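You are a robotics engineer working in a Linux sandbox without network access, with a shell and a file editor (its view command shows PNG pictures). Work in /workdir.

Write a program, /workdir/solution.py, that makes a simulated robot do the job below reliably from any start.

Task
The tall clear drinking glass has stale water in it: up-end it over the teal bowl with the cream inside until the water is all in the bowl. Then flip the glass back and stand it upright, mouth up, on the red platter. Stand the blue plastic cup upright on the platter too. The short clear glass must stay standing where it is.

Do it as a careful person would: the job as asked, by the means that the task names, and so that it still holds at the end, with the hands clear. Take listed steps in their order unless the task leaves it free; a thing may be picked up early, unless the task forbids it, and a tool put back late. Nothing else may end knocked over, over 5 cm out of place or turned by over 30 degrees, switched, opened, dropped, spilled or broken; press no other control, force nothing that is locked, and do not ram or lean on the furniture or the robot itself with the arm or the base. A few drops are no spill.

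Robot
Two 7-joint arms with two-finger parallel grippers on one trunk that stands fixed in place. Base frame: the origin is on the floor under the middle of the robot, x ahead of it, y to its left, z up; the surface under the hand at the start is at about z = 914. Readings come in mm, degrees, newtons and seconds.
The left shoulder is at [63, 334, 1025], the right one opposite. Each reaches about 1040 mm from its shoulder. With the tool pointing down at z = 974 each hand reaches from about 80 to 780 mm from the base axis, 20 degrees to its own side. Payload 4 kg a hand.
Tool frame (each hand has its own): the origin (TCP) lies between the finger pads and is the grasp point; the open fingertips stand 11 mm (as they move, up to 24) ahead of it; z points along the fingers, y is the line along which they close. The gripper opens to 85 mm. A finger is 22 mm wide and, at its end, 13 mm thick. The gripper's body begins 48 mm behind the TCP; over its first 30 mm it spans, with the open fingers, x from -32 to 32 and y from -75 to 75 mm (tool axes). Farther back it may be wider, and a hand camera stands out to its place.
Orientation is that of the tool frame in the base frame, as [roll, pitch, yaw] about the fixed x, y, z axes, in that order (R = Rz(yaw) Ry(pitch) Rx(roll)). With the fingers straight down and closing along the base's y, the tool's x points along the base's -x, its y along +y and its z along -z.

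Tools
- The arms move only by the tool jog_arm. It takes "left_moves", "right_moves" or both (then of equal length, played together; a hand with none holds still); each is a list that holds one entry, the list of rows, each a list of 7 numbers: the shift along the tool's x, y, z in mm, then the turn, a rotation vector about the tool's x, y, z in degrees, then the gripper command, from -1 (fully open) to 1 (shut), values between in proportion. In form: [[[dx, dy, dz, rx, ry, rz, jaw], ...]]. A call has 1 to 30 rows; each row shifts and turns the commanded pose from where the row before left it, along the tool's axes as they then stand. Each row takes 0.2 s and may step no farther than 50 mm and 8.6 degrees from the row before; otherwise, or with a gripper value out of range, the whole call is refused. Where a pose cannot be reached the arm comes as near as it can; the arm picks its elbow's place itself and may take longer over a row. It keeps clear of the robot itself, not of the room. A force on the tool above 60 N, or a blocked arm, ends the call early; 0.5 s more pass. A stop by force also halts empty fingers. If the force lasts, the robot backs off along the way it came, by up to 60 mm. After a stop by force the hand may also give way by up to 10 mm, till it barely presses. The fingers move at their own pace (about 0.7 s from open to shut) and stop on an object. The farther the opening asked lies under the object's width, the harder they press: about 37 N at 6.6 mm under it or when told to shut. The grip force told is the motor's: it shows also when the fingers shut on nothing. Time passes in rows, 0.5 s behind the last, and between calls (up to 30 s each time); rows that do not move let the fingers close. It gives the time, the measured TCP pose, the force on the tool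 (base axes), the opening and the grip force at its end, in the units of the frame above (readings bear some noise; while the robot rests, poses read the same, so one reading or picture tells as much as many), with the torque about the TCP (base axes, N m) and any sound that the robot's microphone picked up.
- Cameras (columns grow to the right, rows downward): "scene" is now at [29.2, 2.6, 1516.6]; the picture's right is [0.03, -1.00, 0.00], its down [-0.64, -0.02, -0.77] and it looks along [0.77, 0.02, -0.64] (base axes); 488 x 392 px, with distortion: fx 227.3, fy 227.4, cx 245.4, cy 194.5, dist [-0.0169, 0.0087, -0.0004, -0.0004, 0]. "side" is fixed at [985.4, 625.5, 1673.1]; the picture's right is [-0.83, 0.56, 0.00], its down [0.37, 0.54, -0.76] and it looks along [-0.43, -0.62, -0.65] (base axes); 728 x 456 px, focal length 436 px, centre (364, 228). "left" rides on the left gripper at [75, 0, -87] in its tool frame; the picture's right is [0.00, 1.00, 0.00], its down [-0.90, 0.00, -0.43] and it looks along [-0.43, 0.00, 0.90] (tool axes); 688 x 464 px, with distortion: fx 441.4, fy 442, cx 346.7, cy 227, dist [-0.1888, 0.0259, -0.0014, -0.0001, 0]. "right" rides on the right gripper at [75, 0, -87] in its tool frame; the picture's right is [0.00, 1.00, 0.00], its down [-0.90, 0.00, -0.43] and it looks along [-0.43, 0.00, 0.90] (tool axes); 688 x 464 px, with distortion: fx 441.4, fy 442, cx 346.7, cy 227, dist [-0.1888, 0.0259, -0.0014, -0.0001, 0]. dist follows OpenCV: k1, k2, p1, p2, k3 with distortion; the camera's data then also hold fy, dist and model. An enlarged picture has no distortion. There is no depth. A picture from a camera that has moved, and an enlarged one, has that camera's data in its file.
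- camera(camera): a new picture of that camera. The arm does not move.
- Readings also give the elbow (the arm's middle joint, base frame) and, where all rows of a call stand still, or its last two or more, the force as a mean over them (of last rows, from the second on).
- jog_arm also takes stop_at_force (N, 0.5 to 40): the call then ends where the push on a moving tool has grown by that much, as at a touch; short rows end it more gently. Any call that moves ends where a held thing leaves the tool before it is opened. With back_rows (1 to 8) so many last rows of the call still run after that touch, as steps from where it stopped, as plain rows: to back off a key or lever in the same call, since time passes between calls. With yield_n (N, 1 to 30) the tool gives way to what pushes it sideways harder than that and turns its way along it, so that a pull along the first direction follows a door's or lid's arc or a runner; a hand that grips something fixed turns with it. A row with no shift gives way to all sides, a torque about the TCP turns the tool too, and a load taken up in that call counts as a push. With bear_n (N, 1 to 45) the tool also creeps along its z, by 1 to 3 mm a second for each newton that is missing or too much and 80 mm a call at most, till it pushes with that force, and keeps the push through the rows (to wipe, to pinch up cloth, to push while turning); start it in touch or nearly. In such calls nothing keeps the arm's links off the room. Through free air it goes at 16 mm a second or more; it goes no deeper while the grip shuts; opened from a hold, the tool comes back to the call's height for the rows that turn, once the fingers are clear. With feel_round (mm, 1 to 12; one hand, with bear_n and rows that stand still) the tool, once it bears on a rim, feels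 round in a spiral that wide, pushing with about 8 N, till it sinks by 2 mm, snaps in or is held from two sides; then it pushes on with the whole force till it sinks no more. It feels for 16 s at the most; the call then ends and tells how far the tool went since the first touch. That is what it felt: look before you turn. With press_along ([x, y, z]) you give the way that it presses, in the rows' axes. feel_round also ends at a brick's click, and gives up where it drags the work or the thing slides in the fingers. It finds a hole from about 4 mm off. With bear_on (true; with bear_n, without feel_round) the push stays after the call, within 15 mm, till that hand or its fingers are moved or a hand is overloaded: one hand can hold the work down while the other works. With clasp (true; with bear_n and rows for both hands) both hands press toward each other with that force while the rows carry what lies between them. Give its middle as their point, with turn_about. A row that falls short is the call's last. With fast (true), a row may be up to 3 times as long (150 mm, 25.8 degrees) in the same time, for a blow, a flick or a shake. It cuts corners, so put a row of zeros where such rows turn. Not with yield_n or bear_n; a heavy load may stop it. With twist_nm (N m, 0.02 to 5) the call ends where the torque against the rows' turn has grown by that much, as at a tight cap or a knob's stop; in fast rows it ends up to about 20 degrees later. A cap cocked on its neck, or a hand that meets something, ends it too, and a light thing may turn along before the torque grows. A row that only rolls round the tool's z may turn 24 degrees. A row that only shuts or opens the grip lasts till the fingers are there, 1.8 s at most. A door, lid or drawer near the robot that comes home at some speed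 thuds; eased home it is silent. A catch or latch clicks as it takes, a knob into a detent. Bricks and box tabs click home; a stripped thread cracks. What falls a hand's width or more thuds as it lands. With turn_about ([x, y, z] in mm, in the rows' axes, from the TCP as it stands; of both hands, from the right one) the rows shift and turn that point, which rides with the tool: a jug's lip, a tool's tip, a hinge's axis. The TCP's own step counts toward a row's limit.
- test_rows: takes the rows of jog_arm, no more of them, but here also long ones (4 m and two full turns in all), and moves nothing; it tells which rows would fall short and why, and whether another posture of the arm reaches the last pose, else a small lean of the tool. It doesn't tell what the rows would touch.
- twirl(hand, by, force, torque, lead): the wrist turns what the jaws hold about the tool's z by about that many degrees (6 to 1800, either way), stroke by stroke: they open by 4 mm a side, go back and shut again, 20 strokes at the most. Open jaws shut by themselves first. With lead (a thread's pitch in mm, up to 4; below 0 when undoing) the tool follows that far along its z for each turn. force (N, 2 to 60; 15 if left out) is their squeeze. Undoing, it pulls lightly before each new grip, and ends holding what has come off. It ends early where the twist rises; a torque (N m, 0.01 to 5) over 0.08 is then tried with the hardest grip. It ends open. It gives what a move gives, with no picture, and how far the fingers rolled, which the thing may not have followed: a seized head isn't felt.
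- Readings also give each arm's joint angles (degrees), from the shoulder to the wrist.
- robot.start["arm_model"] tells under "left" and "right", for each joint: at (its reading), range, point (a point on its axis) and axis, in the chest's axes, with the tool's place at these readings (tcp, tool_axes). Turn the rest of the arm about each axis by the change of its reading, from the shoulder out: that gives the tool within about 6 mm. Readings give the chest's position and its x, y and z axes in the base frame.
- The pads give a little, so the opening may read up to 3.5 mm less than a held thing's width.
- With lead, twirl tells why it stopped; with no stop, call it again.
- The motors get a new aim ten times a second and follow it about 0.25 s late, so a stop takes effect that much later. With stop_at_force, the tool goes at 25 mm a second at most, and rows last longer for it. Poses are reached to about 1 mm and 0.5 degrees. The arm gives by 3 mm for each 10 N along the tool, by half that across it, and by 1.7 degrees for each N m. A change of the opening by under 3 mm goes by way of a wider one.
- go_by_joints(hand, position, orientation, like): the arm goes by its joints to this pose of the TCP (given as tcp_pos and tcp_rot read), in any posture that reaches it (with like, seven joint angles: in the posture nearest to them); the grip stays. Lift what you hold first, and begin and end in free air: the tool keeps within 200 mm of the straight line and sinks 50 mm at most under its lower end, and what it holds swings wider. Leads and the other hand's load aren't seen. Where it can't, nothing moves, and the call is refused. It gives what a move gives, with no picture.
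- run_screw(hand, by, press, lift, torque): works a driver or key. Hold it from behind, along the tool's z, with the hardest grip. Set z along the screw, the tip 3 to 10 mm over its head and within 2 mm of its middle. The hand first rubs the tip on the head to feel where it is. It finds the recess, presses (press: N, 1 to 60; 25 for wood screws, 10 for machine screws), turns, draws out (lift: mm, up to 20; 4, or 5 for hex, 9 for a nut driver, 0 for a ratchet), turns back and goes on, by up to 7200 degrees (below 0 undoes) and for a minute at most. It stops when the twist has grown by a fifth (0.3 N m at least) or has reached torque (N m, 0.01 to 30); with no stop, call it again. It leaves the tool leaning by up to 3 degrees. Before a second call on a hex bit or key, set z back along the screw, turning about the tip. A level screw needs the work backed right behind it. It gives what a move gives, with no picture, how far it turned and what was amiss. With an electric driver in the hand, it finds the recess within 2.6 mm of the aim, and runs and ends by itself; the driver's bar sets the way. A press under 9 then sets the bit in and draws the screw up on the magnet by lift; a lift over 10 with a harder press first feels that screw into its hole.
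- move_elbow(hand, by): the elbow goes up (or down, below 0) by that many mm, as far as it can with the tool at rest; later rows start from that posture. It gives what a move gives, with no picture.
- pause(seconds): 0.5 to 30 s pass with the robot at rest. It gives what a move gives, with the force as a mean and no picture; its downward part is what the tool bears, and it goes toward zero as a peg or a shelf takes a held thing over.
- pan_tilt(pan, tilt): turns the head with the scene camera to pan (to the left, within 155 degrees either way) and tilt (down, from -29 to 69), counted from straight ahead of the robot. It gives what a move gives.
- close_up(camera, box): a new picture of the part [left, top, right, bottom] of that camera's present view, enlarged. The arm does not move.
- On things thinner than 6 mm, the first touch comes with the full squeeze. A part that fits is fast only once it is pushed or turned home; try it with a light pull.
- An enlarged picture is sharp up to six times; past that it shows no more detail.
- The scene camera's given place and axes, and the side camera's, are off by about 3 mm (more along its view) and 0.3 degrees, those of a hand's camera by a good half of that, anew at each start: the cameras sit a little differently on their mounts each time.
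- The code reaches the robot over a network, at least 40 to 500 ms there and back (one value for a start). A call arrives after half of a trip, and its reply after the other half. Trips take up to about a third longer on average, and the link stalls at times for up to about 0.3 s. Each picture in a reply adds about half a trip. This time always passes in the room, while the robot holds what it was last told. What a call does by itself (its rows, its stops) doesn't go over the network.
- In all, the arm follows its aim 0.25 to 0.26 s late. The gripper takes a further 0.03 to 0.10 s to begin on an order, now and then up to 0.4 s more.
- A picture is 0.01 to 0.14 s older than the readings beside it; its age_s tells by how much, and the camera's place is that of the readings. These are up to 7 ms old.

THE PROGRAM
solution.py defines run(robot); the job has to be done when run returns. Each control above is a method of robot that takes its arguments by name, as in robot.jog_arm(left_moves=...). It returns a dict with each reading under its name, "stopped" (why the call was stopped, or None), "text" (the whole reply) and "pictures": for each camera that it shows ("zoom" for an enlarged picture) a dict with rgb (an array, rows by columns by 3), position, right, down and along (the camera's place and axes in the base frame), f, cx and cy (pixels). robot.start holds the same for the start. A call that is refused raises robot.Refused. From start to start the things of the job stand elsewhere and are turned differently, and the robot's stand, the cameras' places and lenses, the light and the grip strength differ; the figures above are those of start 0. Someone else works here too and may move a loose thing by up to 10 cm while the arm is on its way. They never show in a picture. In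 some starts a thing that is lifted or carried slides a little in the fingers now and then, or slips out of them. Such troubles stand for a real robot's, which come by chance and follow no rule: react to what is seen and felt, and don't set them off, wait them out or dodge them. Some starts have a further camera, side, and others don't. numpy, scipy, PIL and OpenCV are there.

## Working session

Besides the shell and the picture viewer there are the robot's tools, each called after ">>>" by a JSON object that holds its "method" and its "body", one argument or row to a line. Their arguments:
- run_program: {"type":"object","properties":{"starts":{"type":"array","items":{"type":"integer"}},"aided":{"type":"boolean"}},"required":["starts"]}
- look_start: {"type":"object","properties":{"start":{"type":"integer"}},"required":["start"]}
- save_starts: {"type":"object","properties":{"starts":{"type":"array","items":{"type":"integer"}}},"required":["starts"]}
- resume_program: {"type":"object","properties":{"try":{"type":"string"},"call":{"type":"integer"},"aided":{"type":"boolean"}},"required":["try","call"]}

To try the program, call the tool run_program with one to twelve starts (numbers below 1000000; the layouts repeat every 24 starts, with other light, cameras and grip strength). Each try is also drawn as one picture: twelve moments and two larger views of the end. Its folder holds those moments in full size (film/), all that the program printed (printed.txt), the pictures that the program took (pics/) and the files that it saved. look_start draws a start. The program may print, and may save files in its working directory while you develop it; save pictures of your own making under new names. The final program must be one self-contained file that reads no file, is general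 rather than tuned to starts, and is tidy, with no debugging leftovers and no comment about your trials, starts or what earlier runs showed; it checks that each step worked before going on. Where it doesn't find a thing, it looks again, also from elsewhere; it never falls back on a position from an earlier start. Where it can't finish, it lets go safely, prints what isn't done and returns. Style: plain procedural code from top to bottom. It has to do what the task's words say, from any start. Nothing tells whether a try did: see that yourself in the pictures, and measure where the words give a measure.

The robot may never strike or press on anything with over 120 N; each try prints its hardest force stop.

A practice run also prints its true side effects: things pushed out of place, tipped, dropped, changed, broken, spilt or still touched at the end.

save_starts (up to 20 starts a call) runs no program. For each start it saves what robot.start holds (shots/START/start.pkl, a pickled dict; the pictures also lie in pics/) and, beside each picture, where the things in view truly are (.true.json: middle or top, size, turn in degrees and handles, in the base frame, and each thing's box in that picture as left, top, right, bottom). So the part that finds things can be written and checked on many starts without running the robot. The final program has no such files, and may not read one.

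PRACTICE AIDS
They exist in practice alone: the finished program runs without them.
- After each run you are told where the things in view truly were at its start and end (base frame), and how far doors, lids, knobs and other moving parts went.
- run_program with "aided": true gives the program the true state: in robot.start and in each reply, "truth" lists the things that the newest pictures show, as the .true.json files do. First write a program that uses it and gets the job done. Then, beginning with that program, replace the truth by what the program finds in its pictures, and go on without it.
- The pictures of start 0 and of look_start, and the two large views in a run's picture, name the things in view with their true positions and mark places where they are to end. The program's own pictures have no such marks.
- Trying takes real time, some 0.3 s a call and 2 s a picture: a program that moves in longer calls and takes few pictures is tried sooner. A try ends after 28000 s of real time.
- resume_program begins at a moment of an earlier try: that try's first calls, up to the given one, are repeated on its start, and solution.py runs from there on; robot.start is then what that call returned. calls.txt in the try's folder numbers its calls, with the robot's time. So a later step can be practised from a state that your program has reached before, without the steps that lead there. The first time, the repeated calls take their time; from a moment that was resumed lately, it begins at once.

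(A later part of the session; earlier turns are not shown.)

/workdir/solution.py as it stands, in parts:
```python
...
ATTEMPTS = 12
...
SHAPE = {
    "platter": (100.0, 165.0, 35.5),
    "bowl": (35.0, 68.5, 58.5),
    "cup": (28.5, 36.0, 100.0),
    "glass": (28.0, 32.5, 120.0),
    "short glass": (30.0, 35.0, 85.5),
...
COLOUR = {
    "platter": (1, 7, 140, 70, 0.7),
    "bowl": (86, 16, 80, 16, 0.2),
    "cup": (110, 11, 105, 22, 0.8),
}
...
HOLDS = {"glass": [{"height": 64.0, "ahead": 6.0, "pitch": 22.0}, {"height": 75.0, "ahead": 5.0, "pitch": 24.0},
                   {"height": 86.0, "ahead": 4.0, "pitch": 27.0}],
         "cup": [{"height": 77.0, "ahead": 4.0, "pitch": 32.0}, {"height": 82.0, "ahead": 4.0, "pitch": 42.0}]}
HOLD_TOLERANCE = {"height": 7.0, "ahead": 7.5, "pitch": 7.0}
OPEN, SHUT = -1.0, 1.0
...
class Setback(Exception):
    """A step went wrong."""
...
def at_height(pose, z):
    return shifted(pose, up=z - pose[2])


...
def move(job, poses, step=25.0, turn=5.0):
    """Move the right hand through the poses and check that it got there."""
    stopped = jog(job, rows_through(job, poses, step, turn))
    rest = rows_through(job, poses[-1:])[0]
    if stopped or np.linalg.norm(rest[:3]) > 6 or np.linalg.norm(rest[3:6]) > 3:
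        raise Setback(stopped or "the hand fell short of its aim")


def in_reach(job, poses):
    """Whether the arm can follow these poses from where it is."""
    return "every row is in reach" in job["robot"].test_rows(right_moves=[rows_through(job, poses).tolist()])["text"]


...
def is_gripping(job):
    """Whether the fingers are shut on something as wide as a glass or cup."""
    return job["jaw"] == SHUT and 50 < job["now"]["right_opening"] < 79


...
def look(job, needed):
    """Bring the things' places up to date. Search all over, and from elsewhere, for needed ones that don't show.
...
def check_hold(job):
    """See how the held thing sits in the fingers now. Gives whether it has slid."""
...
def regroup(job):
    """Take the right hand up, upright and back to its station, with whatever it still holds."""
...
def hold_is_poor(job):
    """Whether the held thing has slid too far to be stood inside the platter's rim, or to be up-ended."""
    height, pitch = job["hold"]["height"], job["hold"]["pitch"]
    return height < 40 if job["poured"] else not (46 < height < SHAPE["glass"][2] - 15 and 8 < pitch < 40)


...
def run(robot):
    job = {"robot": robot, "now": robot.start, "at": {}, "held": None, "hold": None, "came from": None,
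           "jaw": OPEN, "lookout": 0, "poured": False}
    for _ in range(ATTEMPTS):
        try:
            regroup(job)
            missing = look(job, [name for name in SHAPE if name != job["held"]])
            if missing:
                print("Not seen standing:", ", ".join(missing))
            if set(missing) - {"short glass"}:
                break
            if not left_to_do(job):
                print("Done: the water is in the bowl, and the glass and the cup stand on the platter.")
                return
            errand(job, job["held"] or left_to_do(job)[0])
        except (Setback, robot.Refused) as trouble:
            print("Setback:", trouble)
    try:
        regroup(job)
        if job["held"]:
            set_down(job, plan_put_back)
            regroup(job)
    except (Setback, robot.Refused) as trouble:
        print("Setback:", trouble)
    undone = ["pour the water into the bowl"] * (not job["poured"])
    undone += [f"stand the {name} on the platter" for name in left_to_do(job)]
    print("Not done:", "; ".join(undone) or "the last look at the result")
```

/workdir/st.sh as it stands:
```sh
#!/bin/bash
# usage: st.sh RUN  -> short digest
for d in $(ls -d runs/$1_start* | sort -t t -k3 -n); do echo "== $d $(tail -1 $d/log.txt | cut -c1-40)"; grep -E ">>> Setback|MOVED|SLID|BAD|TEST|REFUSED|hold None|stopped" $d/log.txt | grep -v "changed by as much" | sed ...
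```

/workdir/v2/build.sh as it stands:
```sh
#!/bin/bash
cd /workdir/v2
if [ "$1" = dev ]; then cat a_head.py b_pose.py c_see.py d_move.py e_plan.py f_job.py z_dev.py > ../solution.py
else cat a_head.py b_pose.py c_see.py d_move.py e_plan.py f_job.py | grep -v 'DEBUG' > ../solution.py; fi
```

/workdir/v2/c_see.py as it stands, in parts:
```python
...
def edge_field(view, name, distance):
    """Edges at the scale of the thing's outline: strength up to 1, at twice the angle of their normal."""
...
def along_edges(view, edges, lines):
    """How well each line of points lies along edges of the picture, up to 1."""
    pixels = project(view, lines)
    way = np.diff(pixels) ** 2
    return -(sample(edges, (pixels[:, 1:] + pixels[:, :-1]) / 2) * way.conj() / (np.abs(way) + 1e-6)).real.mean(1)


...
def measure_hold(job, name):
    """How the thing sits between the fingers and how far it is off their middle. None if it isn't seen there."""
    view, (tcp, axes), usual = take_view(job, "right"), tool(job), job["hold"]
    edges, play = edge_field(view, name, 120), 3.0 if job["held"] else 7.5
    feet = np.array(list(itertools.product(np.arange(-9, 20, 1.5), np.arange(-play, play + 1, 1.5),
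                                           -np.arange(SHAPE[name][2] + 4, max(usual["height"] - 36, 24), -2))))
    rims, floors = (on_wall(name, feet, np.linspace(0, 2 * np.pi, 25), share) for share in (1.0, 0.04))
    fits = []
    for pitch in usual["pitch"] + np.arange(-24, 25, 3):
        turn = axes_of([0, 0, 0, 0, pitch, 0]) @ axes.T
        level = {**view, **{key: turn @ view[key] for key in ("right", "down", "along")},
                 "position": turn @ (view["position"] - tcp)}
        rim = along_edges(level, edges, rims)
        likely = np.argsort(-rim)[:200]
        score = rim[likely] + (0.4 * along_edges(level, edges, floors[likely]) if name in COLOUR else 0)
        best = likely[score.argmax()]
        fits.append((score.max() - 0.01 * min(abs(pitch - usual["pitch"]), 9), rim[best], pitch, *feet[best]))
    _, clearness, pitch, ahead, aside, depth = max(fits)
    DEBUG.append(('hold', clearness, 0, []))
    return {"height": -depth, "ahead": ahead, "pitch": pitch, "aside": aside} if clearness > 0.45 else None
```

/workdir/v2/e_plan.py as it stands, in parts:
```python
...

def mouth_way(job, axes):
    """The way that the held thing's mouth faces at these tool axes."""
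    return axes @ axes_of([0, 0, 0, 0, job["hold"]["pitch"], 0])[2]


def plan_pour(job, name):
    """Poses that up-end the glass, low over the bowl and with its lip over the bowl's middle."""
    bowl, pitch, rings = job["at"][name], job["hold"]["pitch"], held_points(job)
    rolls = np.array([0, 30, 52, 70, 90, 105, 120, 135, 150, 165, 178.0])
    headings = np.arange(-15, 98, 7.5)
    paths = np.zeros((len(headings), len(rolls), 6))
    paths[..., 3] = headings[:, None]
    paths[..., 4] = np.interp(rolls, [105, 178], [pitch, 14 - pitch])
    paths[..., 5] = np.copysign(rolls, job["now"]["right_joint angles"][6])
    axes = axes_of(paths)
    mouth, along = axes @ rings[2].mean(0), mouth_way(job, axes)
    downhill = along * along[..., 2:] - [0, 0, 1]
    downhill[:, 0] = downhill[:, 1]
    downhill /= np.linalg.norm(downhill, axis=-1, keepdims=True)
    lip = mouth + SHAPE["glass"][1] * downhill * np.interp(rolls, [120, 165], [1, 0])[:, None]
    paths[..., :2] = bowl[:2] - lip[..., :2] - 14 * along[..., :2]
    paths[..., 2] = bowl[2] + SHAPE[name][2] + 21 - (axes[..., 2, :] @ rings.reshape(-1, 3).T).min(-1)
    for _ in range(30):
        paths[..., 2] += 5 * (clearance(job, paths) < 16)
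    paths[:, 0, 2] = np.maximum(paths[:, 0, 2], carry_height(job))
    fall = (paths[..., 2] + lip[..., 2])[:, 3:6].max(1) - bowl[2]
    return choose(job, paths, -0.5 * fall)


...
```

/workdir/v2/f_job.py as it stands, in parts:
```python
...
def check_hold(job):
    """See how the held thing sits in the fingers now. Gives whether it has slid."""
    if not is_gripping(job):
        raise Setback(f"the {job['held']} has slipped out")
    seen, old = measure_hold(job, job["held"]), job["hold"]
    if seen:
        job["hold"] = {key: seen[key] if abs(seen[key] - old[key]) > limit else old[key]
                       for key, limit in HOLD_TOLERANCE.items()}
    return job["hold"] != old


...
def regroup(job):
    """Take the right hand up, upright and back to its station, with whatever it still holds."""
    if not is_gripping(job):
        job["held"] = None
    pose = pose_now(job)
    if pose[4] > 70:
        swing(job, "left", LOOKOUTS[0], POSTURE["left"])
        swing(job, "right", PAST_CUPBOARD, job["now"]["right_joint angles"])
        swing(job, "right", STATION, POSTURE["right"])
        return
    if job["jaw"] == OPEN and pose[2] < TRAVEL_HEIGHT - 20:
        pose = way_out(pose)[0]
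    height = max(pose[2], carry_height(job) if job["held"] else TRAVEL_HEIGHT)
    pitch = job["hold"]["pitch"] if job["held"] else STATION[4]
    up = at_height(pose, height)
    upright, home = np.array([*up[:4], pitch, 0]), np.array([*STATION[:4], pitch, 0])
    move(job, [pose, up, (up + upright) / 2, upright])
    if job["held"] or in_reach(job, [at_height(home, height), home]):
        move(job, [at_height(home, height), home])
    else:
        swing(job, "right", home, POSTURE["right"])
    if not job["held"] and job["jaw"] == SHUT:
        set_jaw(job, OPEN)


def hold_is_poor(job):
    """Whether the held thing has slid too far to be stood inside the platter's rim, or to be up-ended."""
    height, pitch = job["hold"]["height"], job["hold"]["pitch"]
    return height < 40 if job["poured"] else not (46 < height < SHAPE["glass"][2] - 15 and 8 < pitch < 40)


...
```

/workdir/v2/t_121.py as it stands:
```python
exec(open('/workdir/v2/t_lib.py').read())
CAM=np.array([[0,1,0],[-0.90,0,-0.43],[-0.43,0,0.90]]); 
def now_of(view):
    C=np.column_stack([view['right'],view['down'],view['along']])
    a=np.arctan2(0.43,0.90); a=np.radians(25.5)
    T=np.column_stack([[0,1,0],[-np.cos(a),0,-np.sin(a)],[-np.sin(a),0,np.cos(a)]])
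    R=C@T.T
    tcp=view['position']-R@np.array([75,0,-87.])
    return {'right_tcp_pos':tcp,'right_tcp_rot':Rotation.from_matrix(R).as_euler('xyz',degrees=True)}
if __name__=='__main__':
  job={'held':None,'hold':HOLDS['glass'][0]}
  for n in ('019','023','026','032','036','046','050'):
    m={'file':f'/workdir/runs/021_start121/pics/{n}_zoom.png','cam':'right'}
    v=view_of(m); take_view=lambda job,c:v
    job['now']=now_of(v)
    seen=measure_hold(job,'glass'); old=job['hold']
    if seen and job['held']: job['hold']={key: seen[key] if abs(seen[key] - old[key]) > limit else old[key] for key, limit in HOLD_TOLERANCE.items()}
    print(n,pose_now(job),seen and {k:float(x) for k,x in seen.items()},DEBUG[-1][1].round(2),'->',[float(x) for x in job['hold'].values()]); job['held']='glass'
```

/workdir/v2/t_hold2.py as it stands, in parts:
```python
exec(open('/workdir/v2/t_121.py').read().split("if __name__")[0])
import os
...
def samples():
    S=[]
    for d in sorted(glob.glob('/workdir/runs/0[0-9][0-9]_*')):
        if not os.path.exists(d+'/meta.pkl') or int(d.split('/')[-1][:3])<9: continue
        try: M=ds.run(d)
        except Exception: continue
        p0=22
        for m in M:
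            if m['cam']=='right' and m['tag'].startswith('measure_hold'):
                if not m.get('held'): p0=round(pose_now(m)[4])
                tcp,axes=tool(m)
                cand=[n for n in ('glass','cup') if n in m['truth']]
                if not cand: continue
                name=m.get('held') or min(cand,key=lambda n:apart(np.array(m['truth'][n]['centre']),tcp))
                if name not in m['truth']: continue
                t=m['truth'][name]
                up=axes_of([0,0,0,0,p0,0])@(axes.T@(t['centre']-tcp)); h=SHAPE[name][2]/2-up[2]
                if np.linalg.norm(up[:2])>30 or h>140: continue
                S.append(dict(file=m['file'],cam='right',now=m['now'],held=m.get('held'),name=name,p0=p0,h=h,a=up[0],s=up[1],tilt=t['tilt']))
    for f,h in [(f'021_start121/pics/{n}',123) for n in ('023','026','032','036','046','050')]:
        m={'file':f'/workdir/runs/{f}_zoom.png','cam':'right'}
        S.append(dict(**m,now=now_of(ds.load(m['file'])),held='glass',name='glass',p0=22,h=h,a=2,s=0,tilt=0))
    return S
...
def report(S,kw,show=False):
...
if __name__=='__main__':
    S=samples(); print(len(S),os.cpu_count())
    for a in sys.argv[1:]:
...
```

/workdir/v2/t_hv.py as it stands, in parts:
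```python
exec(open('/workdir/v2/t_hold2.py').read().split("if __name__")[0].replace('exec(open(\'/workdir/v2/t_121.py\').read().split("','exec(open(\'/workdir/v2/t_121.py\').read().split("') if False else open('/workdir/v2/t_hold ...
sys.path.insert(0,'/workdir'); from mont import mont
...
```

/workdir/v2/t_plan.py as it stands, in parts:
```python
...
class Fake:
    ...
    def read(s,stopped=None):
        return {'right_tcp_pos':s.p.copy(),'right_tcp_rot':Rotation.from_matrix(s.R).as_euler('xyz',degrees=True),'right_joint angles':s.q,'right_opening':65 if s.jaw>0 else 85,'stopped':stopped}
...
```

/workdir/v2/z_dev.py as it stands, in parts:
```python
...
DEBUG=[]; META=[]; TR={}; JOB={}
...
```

View /workdir/pics/mm.png

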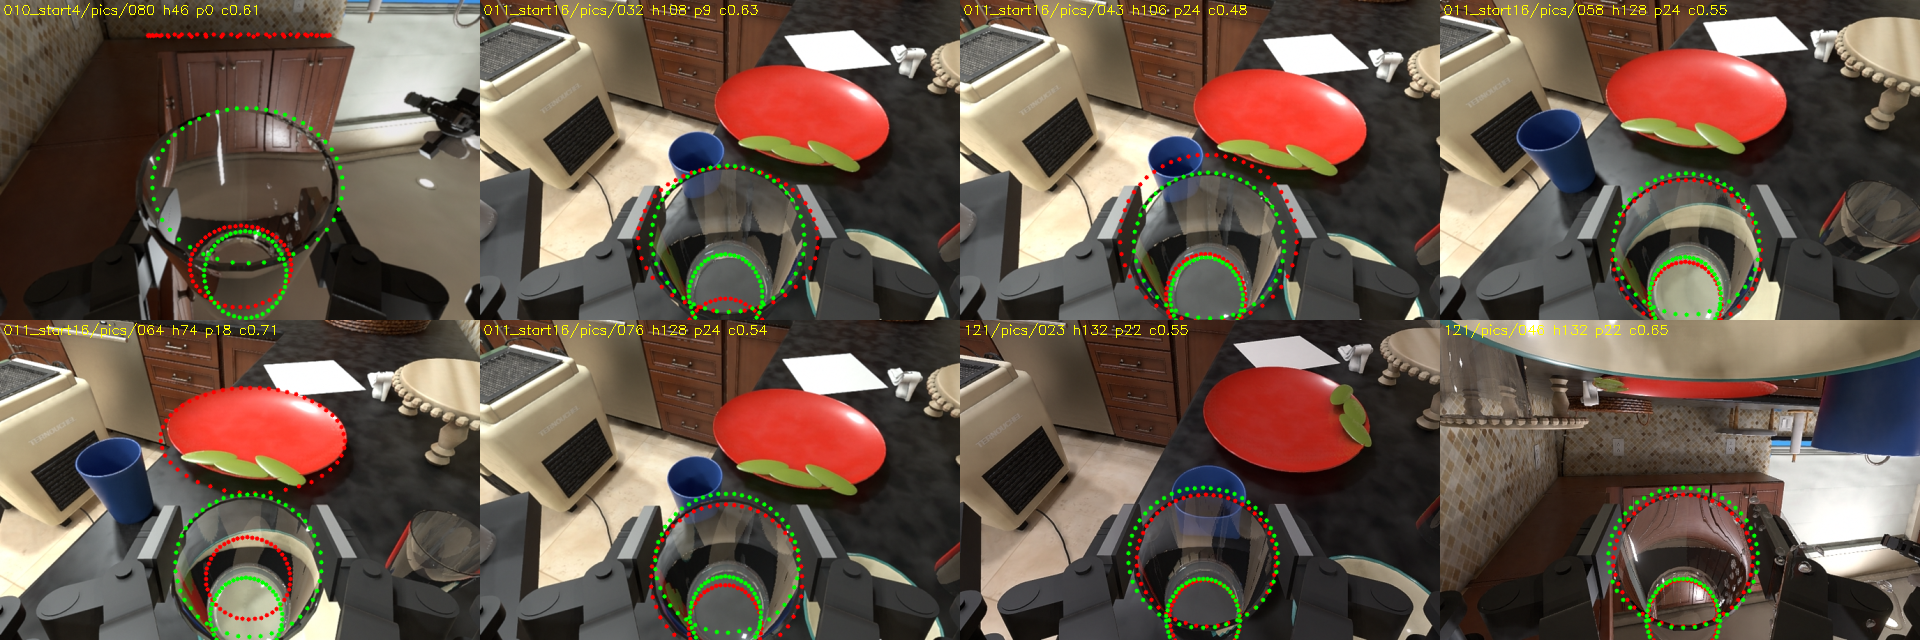

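```bash
cd /workdir && sed -i "s#pics/{n}',123)#pics/{n}',131)#" v2/t_hold2.py && sed -i "s#S=samples(); print(len(S),os.cpu_count())#S=samples(); S=S if os.environ.get('ALL') else [m for i,m in enumerate(S) if m['h']>=100 or (m['name']=='glass' and (i%5==0 or abs(pose_now(m)[5])>100))]; print(len(S))#" v2/t_hold2.py && OMP_NUM_THREADS=1 timeout 570 python v2/t_hold2.py 'top=16,glassfloor=True,prange=12,cap=12' 'top=16,glassfloor=True,prange=12,cap=12,dist=180' 'top=16,glassfloor=True,prange=12,cap=12,dist=250' 'top=16,glassfloor=True,prange=12,cap=12,dist=180,share=0.12' 'top=16,glassfloor=False,prange=12,cap=12,dist=180' 'top=16,glassfloor=True,prange=12,cap=12,dist=180,floor=0.25'  'top=16,glassfloor=True,prange=18,cap=18,dist=180'
```

```text
95
{'top': 16, 'glassfloor': True, 'prange': 12, 'cap': 12}
  glass open  n3 |h|>6: 0 |h|>12: 0 sd h 0.8 a 1.4  |p|>7: 0 |p|>13: 0 clear min 0.62 med 0.66
  glass held  n68 |h|>6: 1 |h|>12: 0 sd h 2.0 a 2.6  |p|>7: 1 |p|>13: 0 clear min 0.48 med 0.68
  glass deep  n24 |h|>6: 4 |h|>12: 2 sd h 6.1 a 3.2  |p|>7: 4 |p|>13: 0 clear min 0.48 med 0.63
  19s
{'top': 16, 'glassfloor': True, 'prange': 12, 'cap': 12, 'dist': 180}
  glass open  n3 |h|>6: 0 |h|>12: 0 sd h 0.8 a 1.4  |p|>7: 0 |p|>13: 0 clear min 0.67 med 0.68
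  glass held  n68 |h|>6: 1 |h|>12: 0 sd h 1.9 a 2.3  |p|>7: 1 |p|>13: 0 clear min 0.54 med 0.70
  glass deep  n24 |h|>6: 2 |h|>12: 1 sd h 5.0 a 3.1  |p|>7: 0 |p|>13: 0 clear min 0.49 med 0.67
  18s
{'top': 16, 'glassfloor': True, 'prange': 12, 'cap': 12, 'dist': 250}
  glass open  n3 |h|>6: 0 |h|>12: 0 sd h 1.0 a 1.9  |p|>7: 0 |p|>13: 0 clear min 0.64 med 0.64
  glass held  n68 |h|>6: 1 |h|>12: 0 sd h 1.9 a 2.3  |p|>7: 1 |p|>13: 0 clear min 0.54 med 0.69
  glass deep  n24 |h|>6: 1 |h|>12: 1 sd h 5.0 a 3.0  |p|>7: 1 |p|>13: 0 clear min 0.47 med 0.68
  19s
{'top': 16, 'glassfloor': True, 'prange': 12, 'cap': 12, 'dist': 180, 'share': 0.12}
  glass open  n3 |h|>6: 0 |h|>12: 0 sd h 1.6 a 1.9  |p|>7: 0 |p|>13: 0 clear min 0.67 med 0.68
  glass held  n68 |h|>6: 1 |h|>12: 0 sd h 1.8 a 2.2  |p|>7: 0 |p|>13: 0 clear min 0.54 med 0.70
  glass deep  n24 |h|>6: 4 |h|>12: 2 sd h 5.6 a 3.2  |p|>7: 0 |p|>13: 0 clear min 0.47 med 0.67
  19s
{'top': 16, 'glassfloor': False, 'prange': 12, 'cap': 12, 'dist': 180}
  glass open  n3 |h|>6: 0 |h|>12: 0 sd h 1.8 a 0.1  |p|>7: 0 |p|>13: 0 clear min 0.66 med 0.67
  glass held  n68 |h|>6: 1 |h|>12: 0 sd h 1.8 a 2.9  |p|>7: 0 |p|>13: 0 clear min 0.54 med 0.71
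  glass deep  n24 |h|>6: 3 |h|>12: 2 sd h 12.0 a 4.9  |p|>7: 0 |p|>13: 0 clear min 0.48 med 0.67
  18s
{'top': 16, 'glassfloor': True, 'prange': 12, 'cap': 12, 'dist': 180, 'floor': 0.25}
  glass open  n3 |h|>6: 0 |h|>12: 0 sd h 0.8 a 1.4  |p|>7: 0 |p|>13: 0 clear min 0.67 med 0.68
  glass held  n68 |h|>6: 1 |h|>12: 0 sd h 1.9 a 2.3  |p|>7: 1 |p|>13: 0 clear min 0.54 med 0.70
  glass deep  n24 |h|>6: 2 |h|>12: 1 sd h 4.9 a 3.1  |p|>7: 0 |p|>13: 0 clear min 0.49 med 0.67
  19s
{'top': 16, 'glassfloor': True, 'prange': 18, 'cap': 18, 'dist': 180}
  glass open  n3 |h|>6: 0 |h|>12: 0 sd h 0.8 a 1.4  |p|>7: 0 |p|>13: 0 clear min 0.67 med 0.68
  glass held  n68 |h|>6: 1 |h|>12: 0 sd h 1.9 a 2.3  |p|>7: 1 |p|>13: 0 clear min 0.54 med 0.70
  glass deep  n24 |h|>6: 2 |h|>12: 1 sd h 5.0 a 3.1  |p|>7: 0 |p|>13: 0 clear min 0.49 med 0.67
  24s
```

```bash
cd /workdir && cp solution.py v2/solution_021.py && python - <<'E'
import re
def sub(f,a,b):
    s=open(f).read(); assert s.count(a)==1,(f,a,s.count(a)); open(f,'w').write(s.replace(a,b))
c='/workdir/v2/c_see.py'
sub(c,'edge_field(view, name, 120)','edge_field(view, name, 200)')
sub(c,'-np.arange(SHAPE[name][2] + 4, max(usual["height"] - 36, 24), -2))))','-np.arange(SHAPE[name][2] + 16, 28, -2))))')
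sub(c,'usual["pitch"] + np.arange(-24, 25, 3)','usual["pitch"] + np.arange(-15, 16, 3)')
sub(c,'rim[likely] + (0.4 * along_edges(level, edges, floors[likely]) if name in COLOUR else 0)','rim[likely] + 0.4 * along_edges(level, edges, floors[likely])')
sub(c,'0.01 * min(abs(pitch - usual["pitch"]), 9)','0.01 * abs(pitch - usual["pitch"])')
f='/workdir/v2/f_job.py'
sub(f,'''    """See how the held thing sits in the fingers now. Gives whether it has slid."""
    if not is_gripping(job):
        raise Setback(f"the {job['held']} has slipped out")
    seen, old = measure_hold(job, job["held"]), job["hold"]
    if seen:
        job["hold"] = {key: seen[key] if abs(seen[key] - old[key]) > limit else old[key]
                       for key, limit in HOLD_TOLERANCE.items()}
''','''    """See how the held thing sits in the fingers now; if unclear, take it to hang by its rim. Gives whether it slid."""
    name, old = job["held"], job["hold"]
    if not is_gripping(job):
        raise Setback(f"the {name} has slipped out")
    seen = measure_hold(job, name) or {**old, "height": SHAPE[name][2] + 10}
    job["hold"] = {key: seen[key] if abs(seen[key] - old[key]) > limit else old[key]
                   for key, limit in HOLD_TOLERANCE.items()}
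''')
sub(f,'''    if job["held"] or in_reach(job, [at_height(home, height), home]):
        move(job, [at_height(home, height), home])
    else:
''','''    if in_reach(job, [at_height(home, height), home]):
        move(job, [at_height(home, height), home])
    elif not job["held"]:
''')
s=open(f).read(); m=re.search(r'def hold_is_poor\(job\):.*?\n\n\n',s,re.S); open(f,'w').write(s.replace(m.group(0),''))
e='/workdir/v2/e_plan.py'
sub(e,'def mouth_way(job, axes):',m.group(0)+'def mouth_way(job, axes):')
sub(e,'''with its lip over the bowl's middle."""
''','''with its lip over the bowl's middle."""
    if hold_is_poor(job):
        raise Setback("the glass has slid too far to be up-ended")
''')
E
cat > v2/t_hold3.py <<'E'
exec(open('/workdir/v2/t_hold2.py').read().rsplit("if __name__",1)[0])
def variant(job,name):
    global take_view
    take_view=lambda j,c:job['view']
    r=measure_hold(job,name) or dict(height=-99,ahead=0,aside=0,pitch=0)
    return r['height'],r['ahead'],r['aside'],r['pitch'],DEBUG[-1][1]
S=samples(); report(S,{},True)
E
OMP_NUM_THREADS=1 timeout 560 python v2/t_hold3.py; v2/build.sh; awk 'length>120' solution.py; diff v2/solution_021.py solution.py | grep -c '^[<>]'
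```

```text
{}
  glass open  n41 |h|>6: 0 |h|>12: 0 sd h 1.4 a 2.3  |p|>7: 0 |p|>13: 0 clear min 0.60 med 0.68
  glass held  n236 |h|>6: 1 |h|>12: 0 sd h 1.8 a 2.3  |p|>7: 3 |p|>13: 0 clear min 0.54 med 0.72
  glass deep  n24 |h|>6: 2 |h|>12: 1 sd h 5.3 a 3.0  |p|>7: 0 |p|>13: 0 clear min 0.48 med 0.68
  cup         n106 |h|>6: 0 |h|>12: 0 sd h 1.6 a 2.0  |p|>7: 0 |p|>13: 0 clear min 0.87 med 0.93
     011_start16/pics/043_zoom.png glass h 125 a -2 tilt 2 [24. -0.] [-20.7, -2.2, 0.64, 3.0, 0.48]
     011_start16/pics/064_zoom.png glass h 128 a -1 tilt 8 [18. -0.] [8.5, 1.17, 0.52, 3.0, 0.61]
     011_start16/pics/157_zoom.png glass h 79 a 15 tilt 10 [24.  0.] [3.0, -2.68, 0.99, 12.0, 0.81]
     011_start19/pics/041_zoom.png glass h 86 a 6 tilt 166 [-10. 178.] [-6.06, -4.52, -0.07, 0.0, 0.68]
     011_start21/pics/041_zoom.png glass h 84 a 14 tilt 159 [-10. 178.] [2.1, -3.04, 4.06, 9.0, 0.73]
     011_start21/pics/045_zoom.png glass h 85 a 14 tilt 8 [24.  0.] [1.38, -3.19, 3.42, 9.0, 0.77]
40
```

```bash
cd /workdir && sed -i 's/46 < height < SHAPE\["glass"\]\[2\] - 15/46 < height < SHAPE["glass"][2] - 22/' v2/e_plan.py && v2/build.sh dev && python - <<'E'
s=open('/workdir/solution.py').read()
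s=s.replace('''    for _ in range(ATTEMPTS):
        try:
            regroup(job)
''','''    robot.start["pictures"]={c:robot.r.camera(camera=c)["pictures"][c] for c in ("scene","left","right")}
    job.update(held="glass",jaw=SHUT,hold=HOLDS["glass"][0]); job["came from"]=np.array([488.,-64,914])
    look(job,[n for n in SHAPE if n!="glass"]); check_hold(job)
    for k in range(ATTEMPTS):
        try:
            if k: regroup(job)
''')
open('/workdir/solution.py','w').write(s)
E
grep -n "SHAPE\[\"glass\"\]\[2\] -" solution.py
```

```text
405:    return height < 40 if job["poured"] else not (46 < height < SHAPE["glass"][2] - 22 and 8 < pitch < 40)
```

>>> {"method": "resume_program", "body": {
  "try": "021_start121",
  "call": 17,
  "aided": true
}}

```text
start 121: the program crashed; ended at 36 s after 5 calls; force stops 0; side effects: water glass n5 tipped; spilled 58 ml or g; something was spilt; picture: runs/022_start121/film.png
truly, at the start (base frame, mm): water glass middle [488.0, -64.0, 974.0], turned -135.0 degrees; soup bowl middle [605.0, -147.0, 944.0], turned -119.0 degrees; red platter middle [792.0, 170.0, 933.0], turned -135.0 degrees; plastic cup middle [544.0, 22.0, 964.0], turned 158.0 degrees; short glass middle [813.0, -120.0, 957.0], turned -135.0 degrees
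truly, at the end (base frame, mm): water glass middle [474.0, 27.0, 944.0], turned -172.0 degrees; soup bowl middle [605.0, -147.0, 944.0], turned -119.0 degrees; red platter middle [792.0, 170.0, 933.0], turned -135.0 degrees; plastic cup middle [544.0, 25.0, 964.0], turned 151.0 degrees; short glass middle [813.0, -120.0, 957.0], turned -135.0 degrees
truly, parts that move: wide top drawer slides from 0 (shut) to 453 (open) mm: 0 at the start, 0 to 0 on the way, 0 at the end
Traceback (most recent call last):
  File "solution.py", line 707, in run
    def run(robot): _run(Spy(robot))
                    ~~~~^^^^^^^^^^^^
  File "solution.py", line 626, in run
    look(job,[n for n in SHAPE if n!="glass"]); check_hold(job)
                                                ~~~~~~~~~~^^^^^
  File "solution.py", line 500, in check_hold
    raise Setback(f"the {name} has slipped out")
<run_path>.Setback: the glass has slipped out
```

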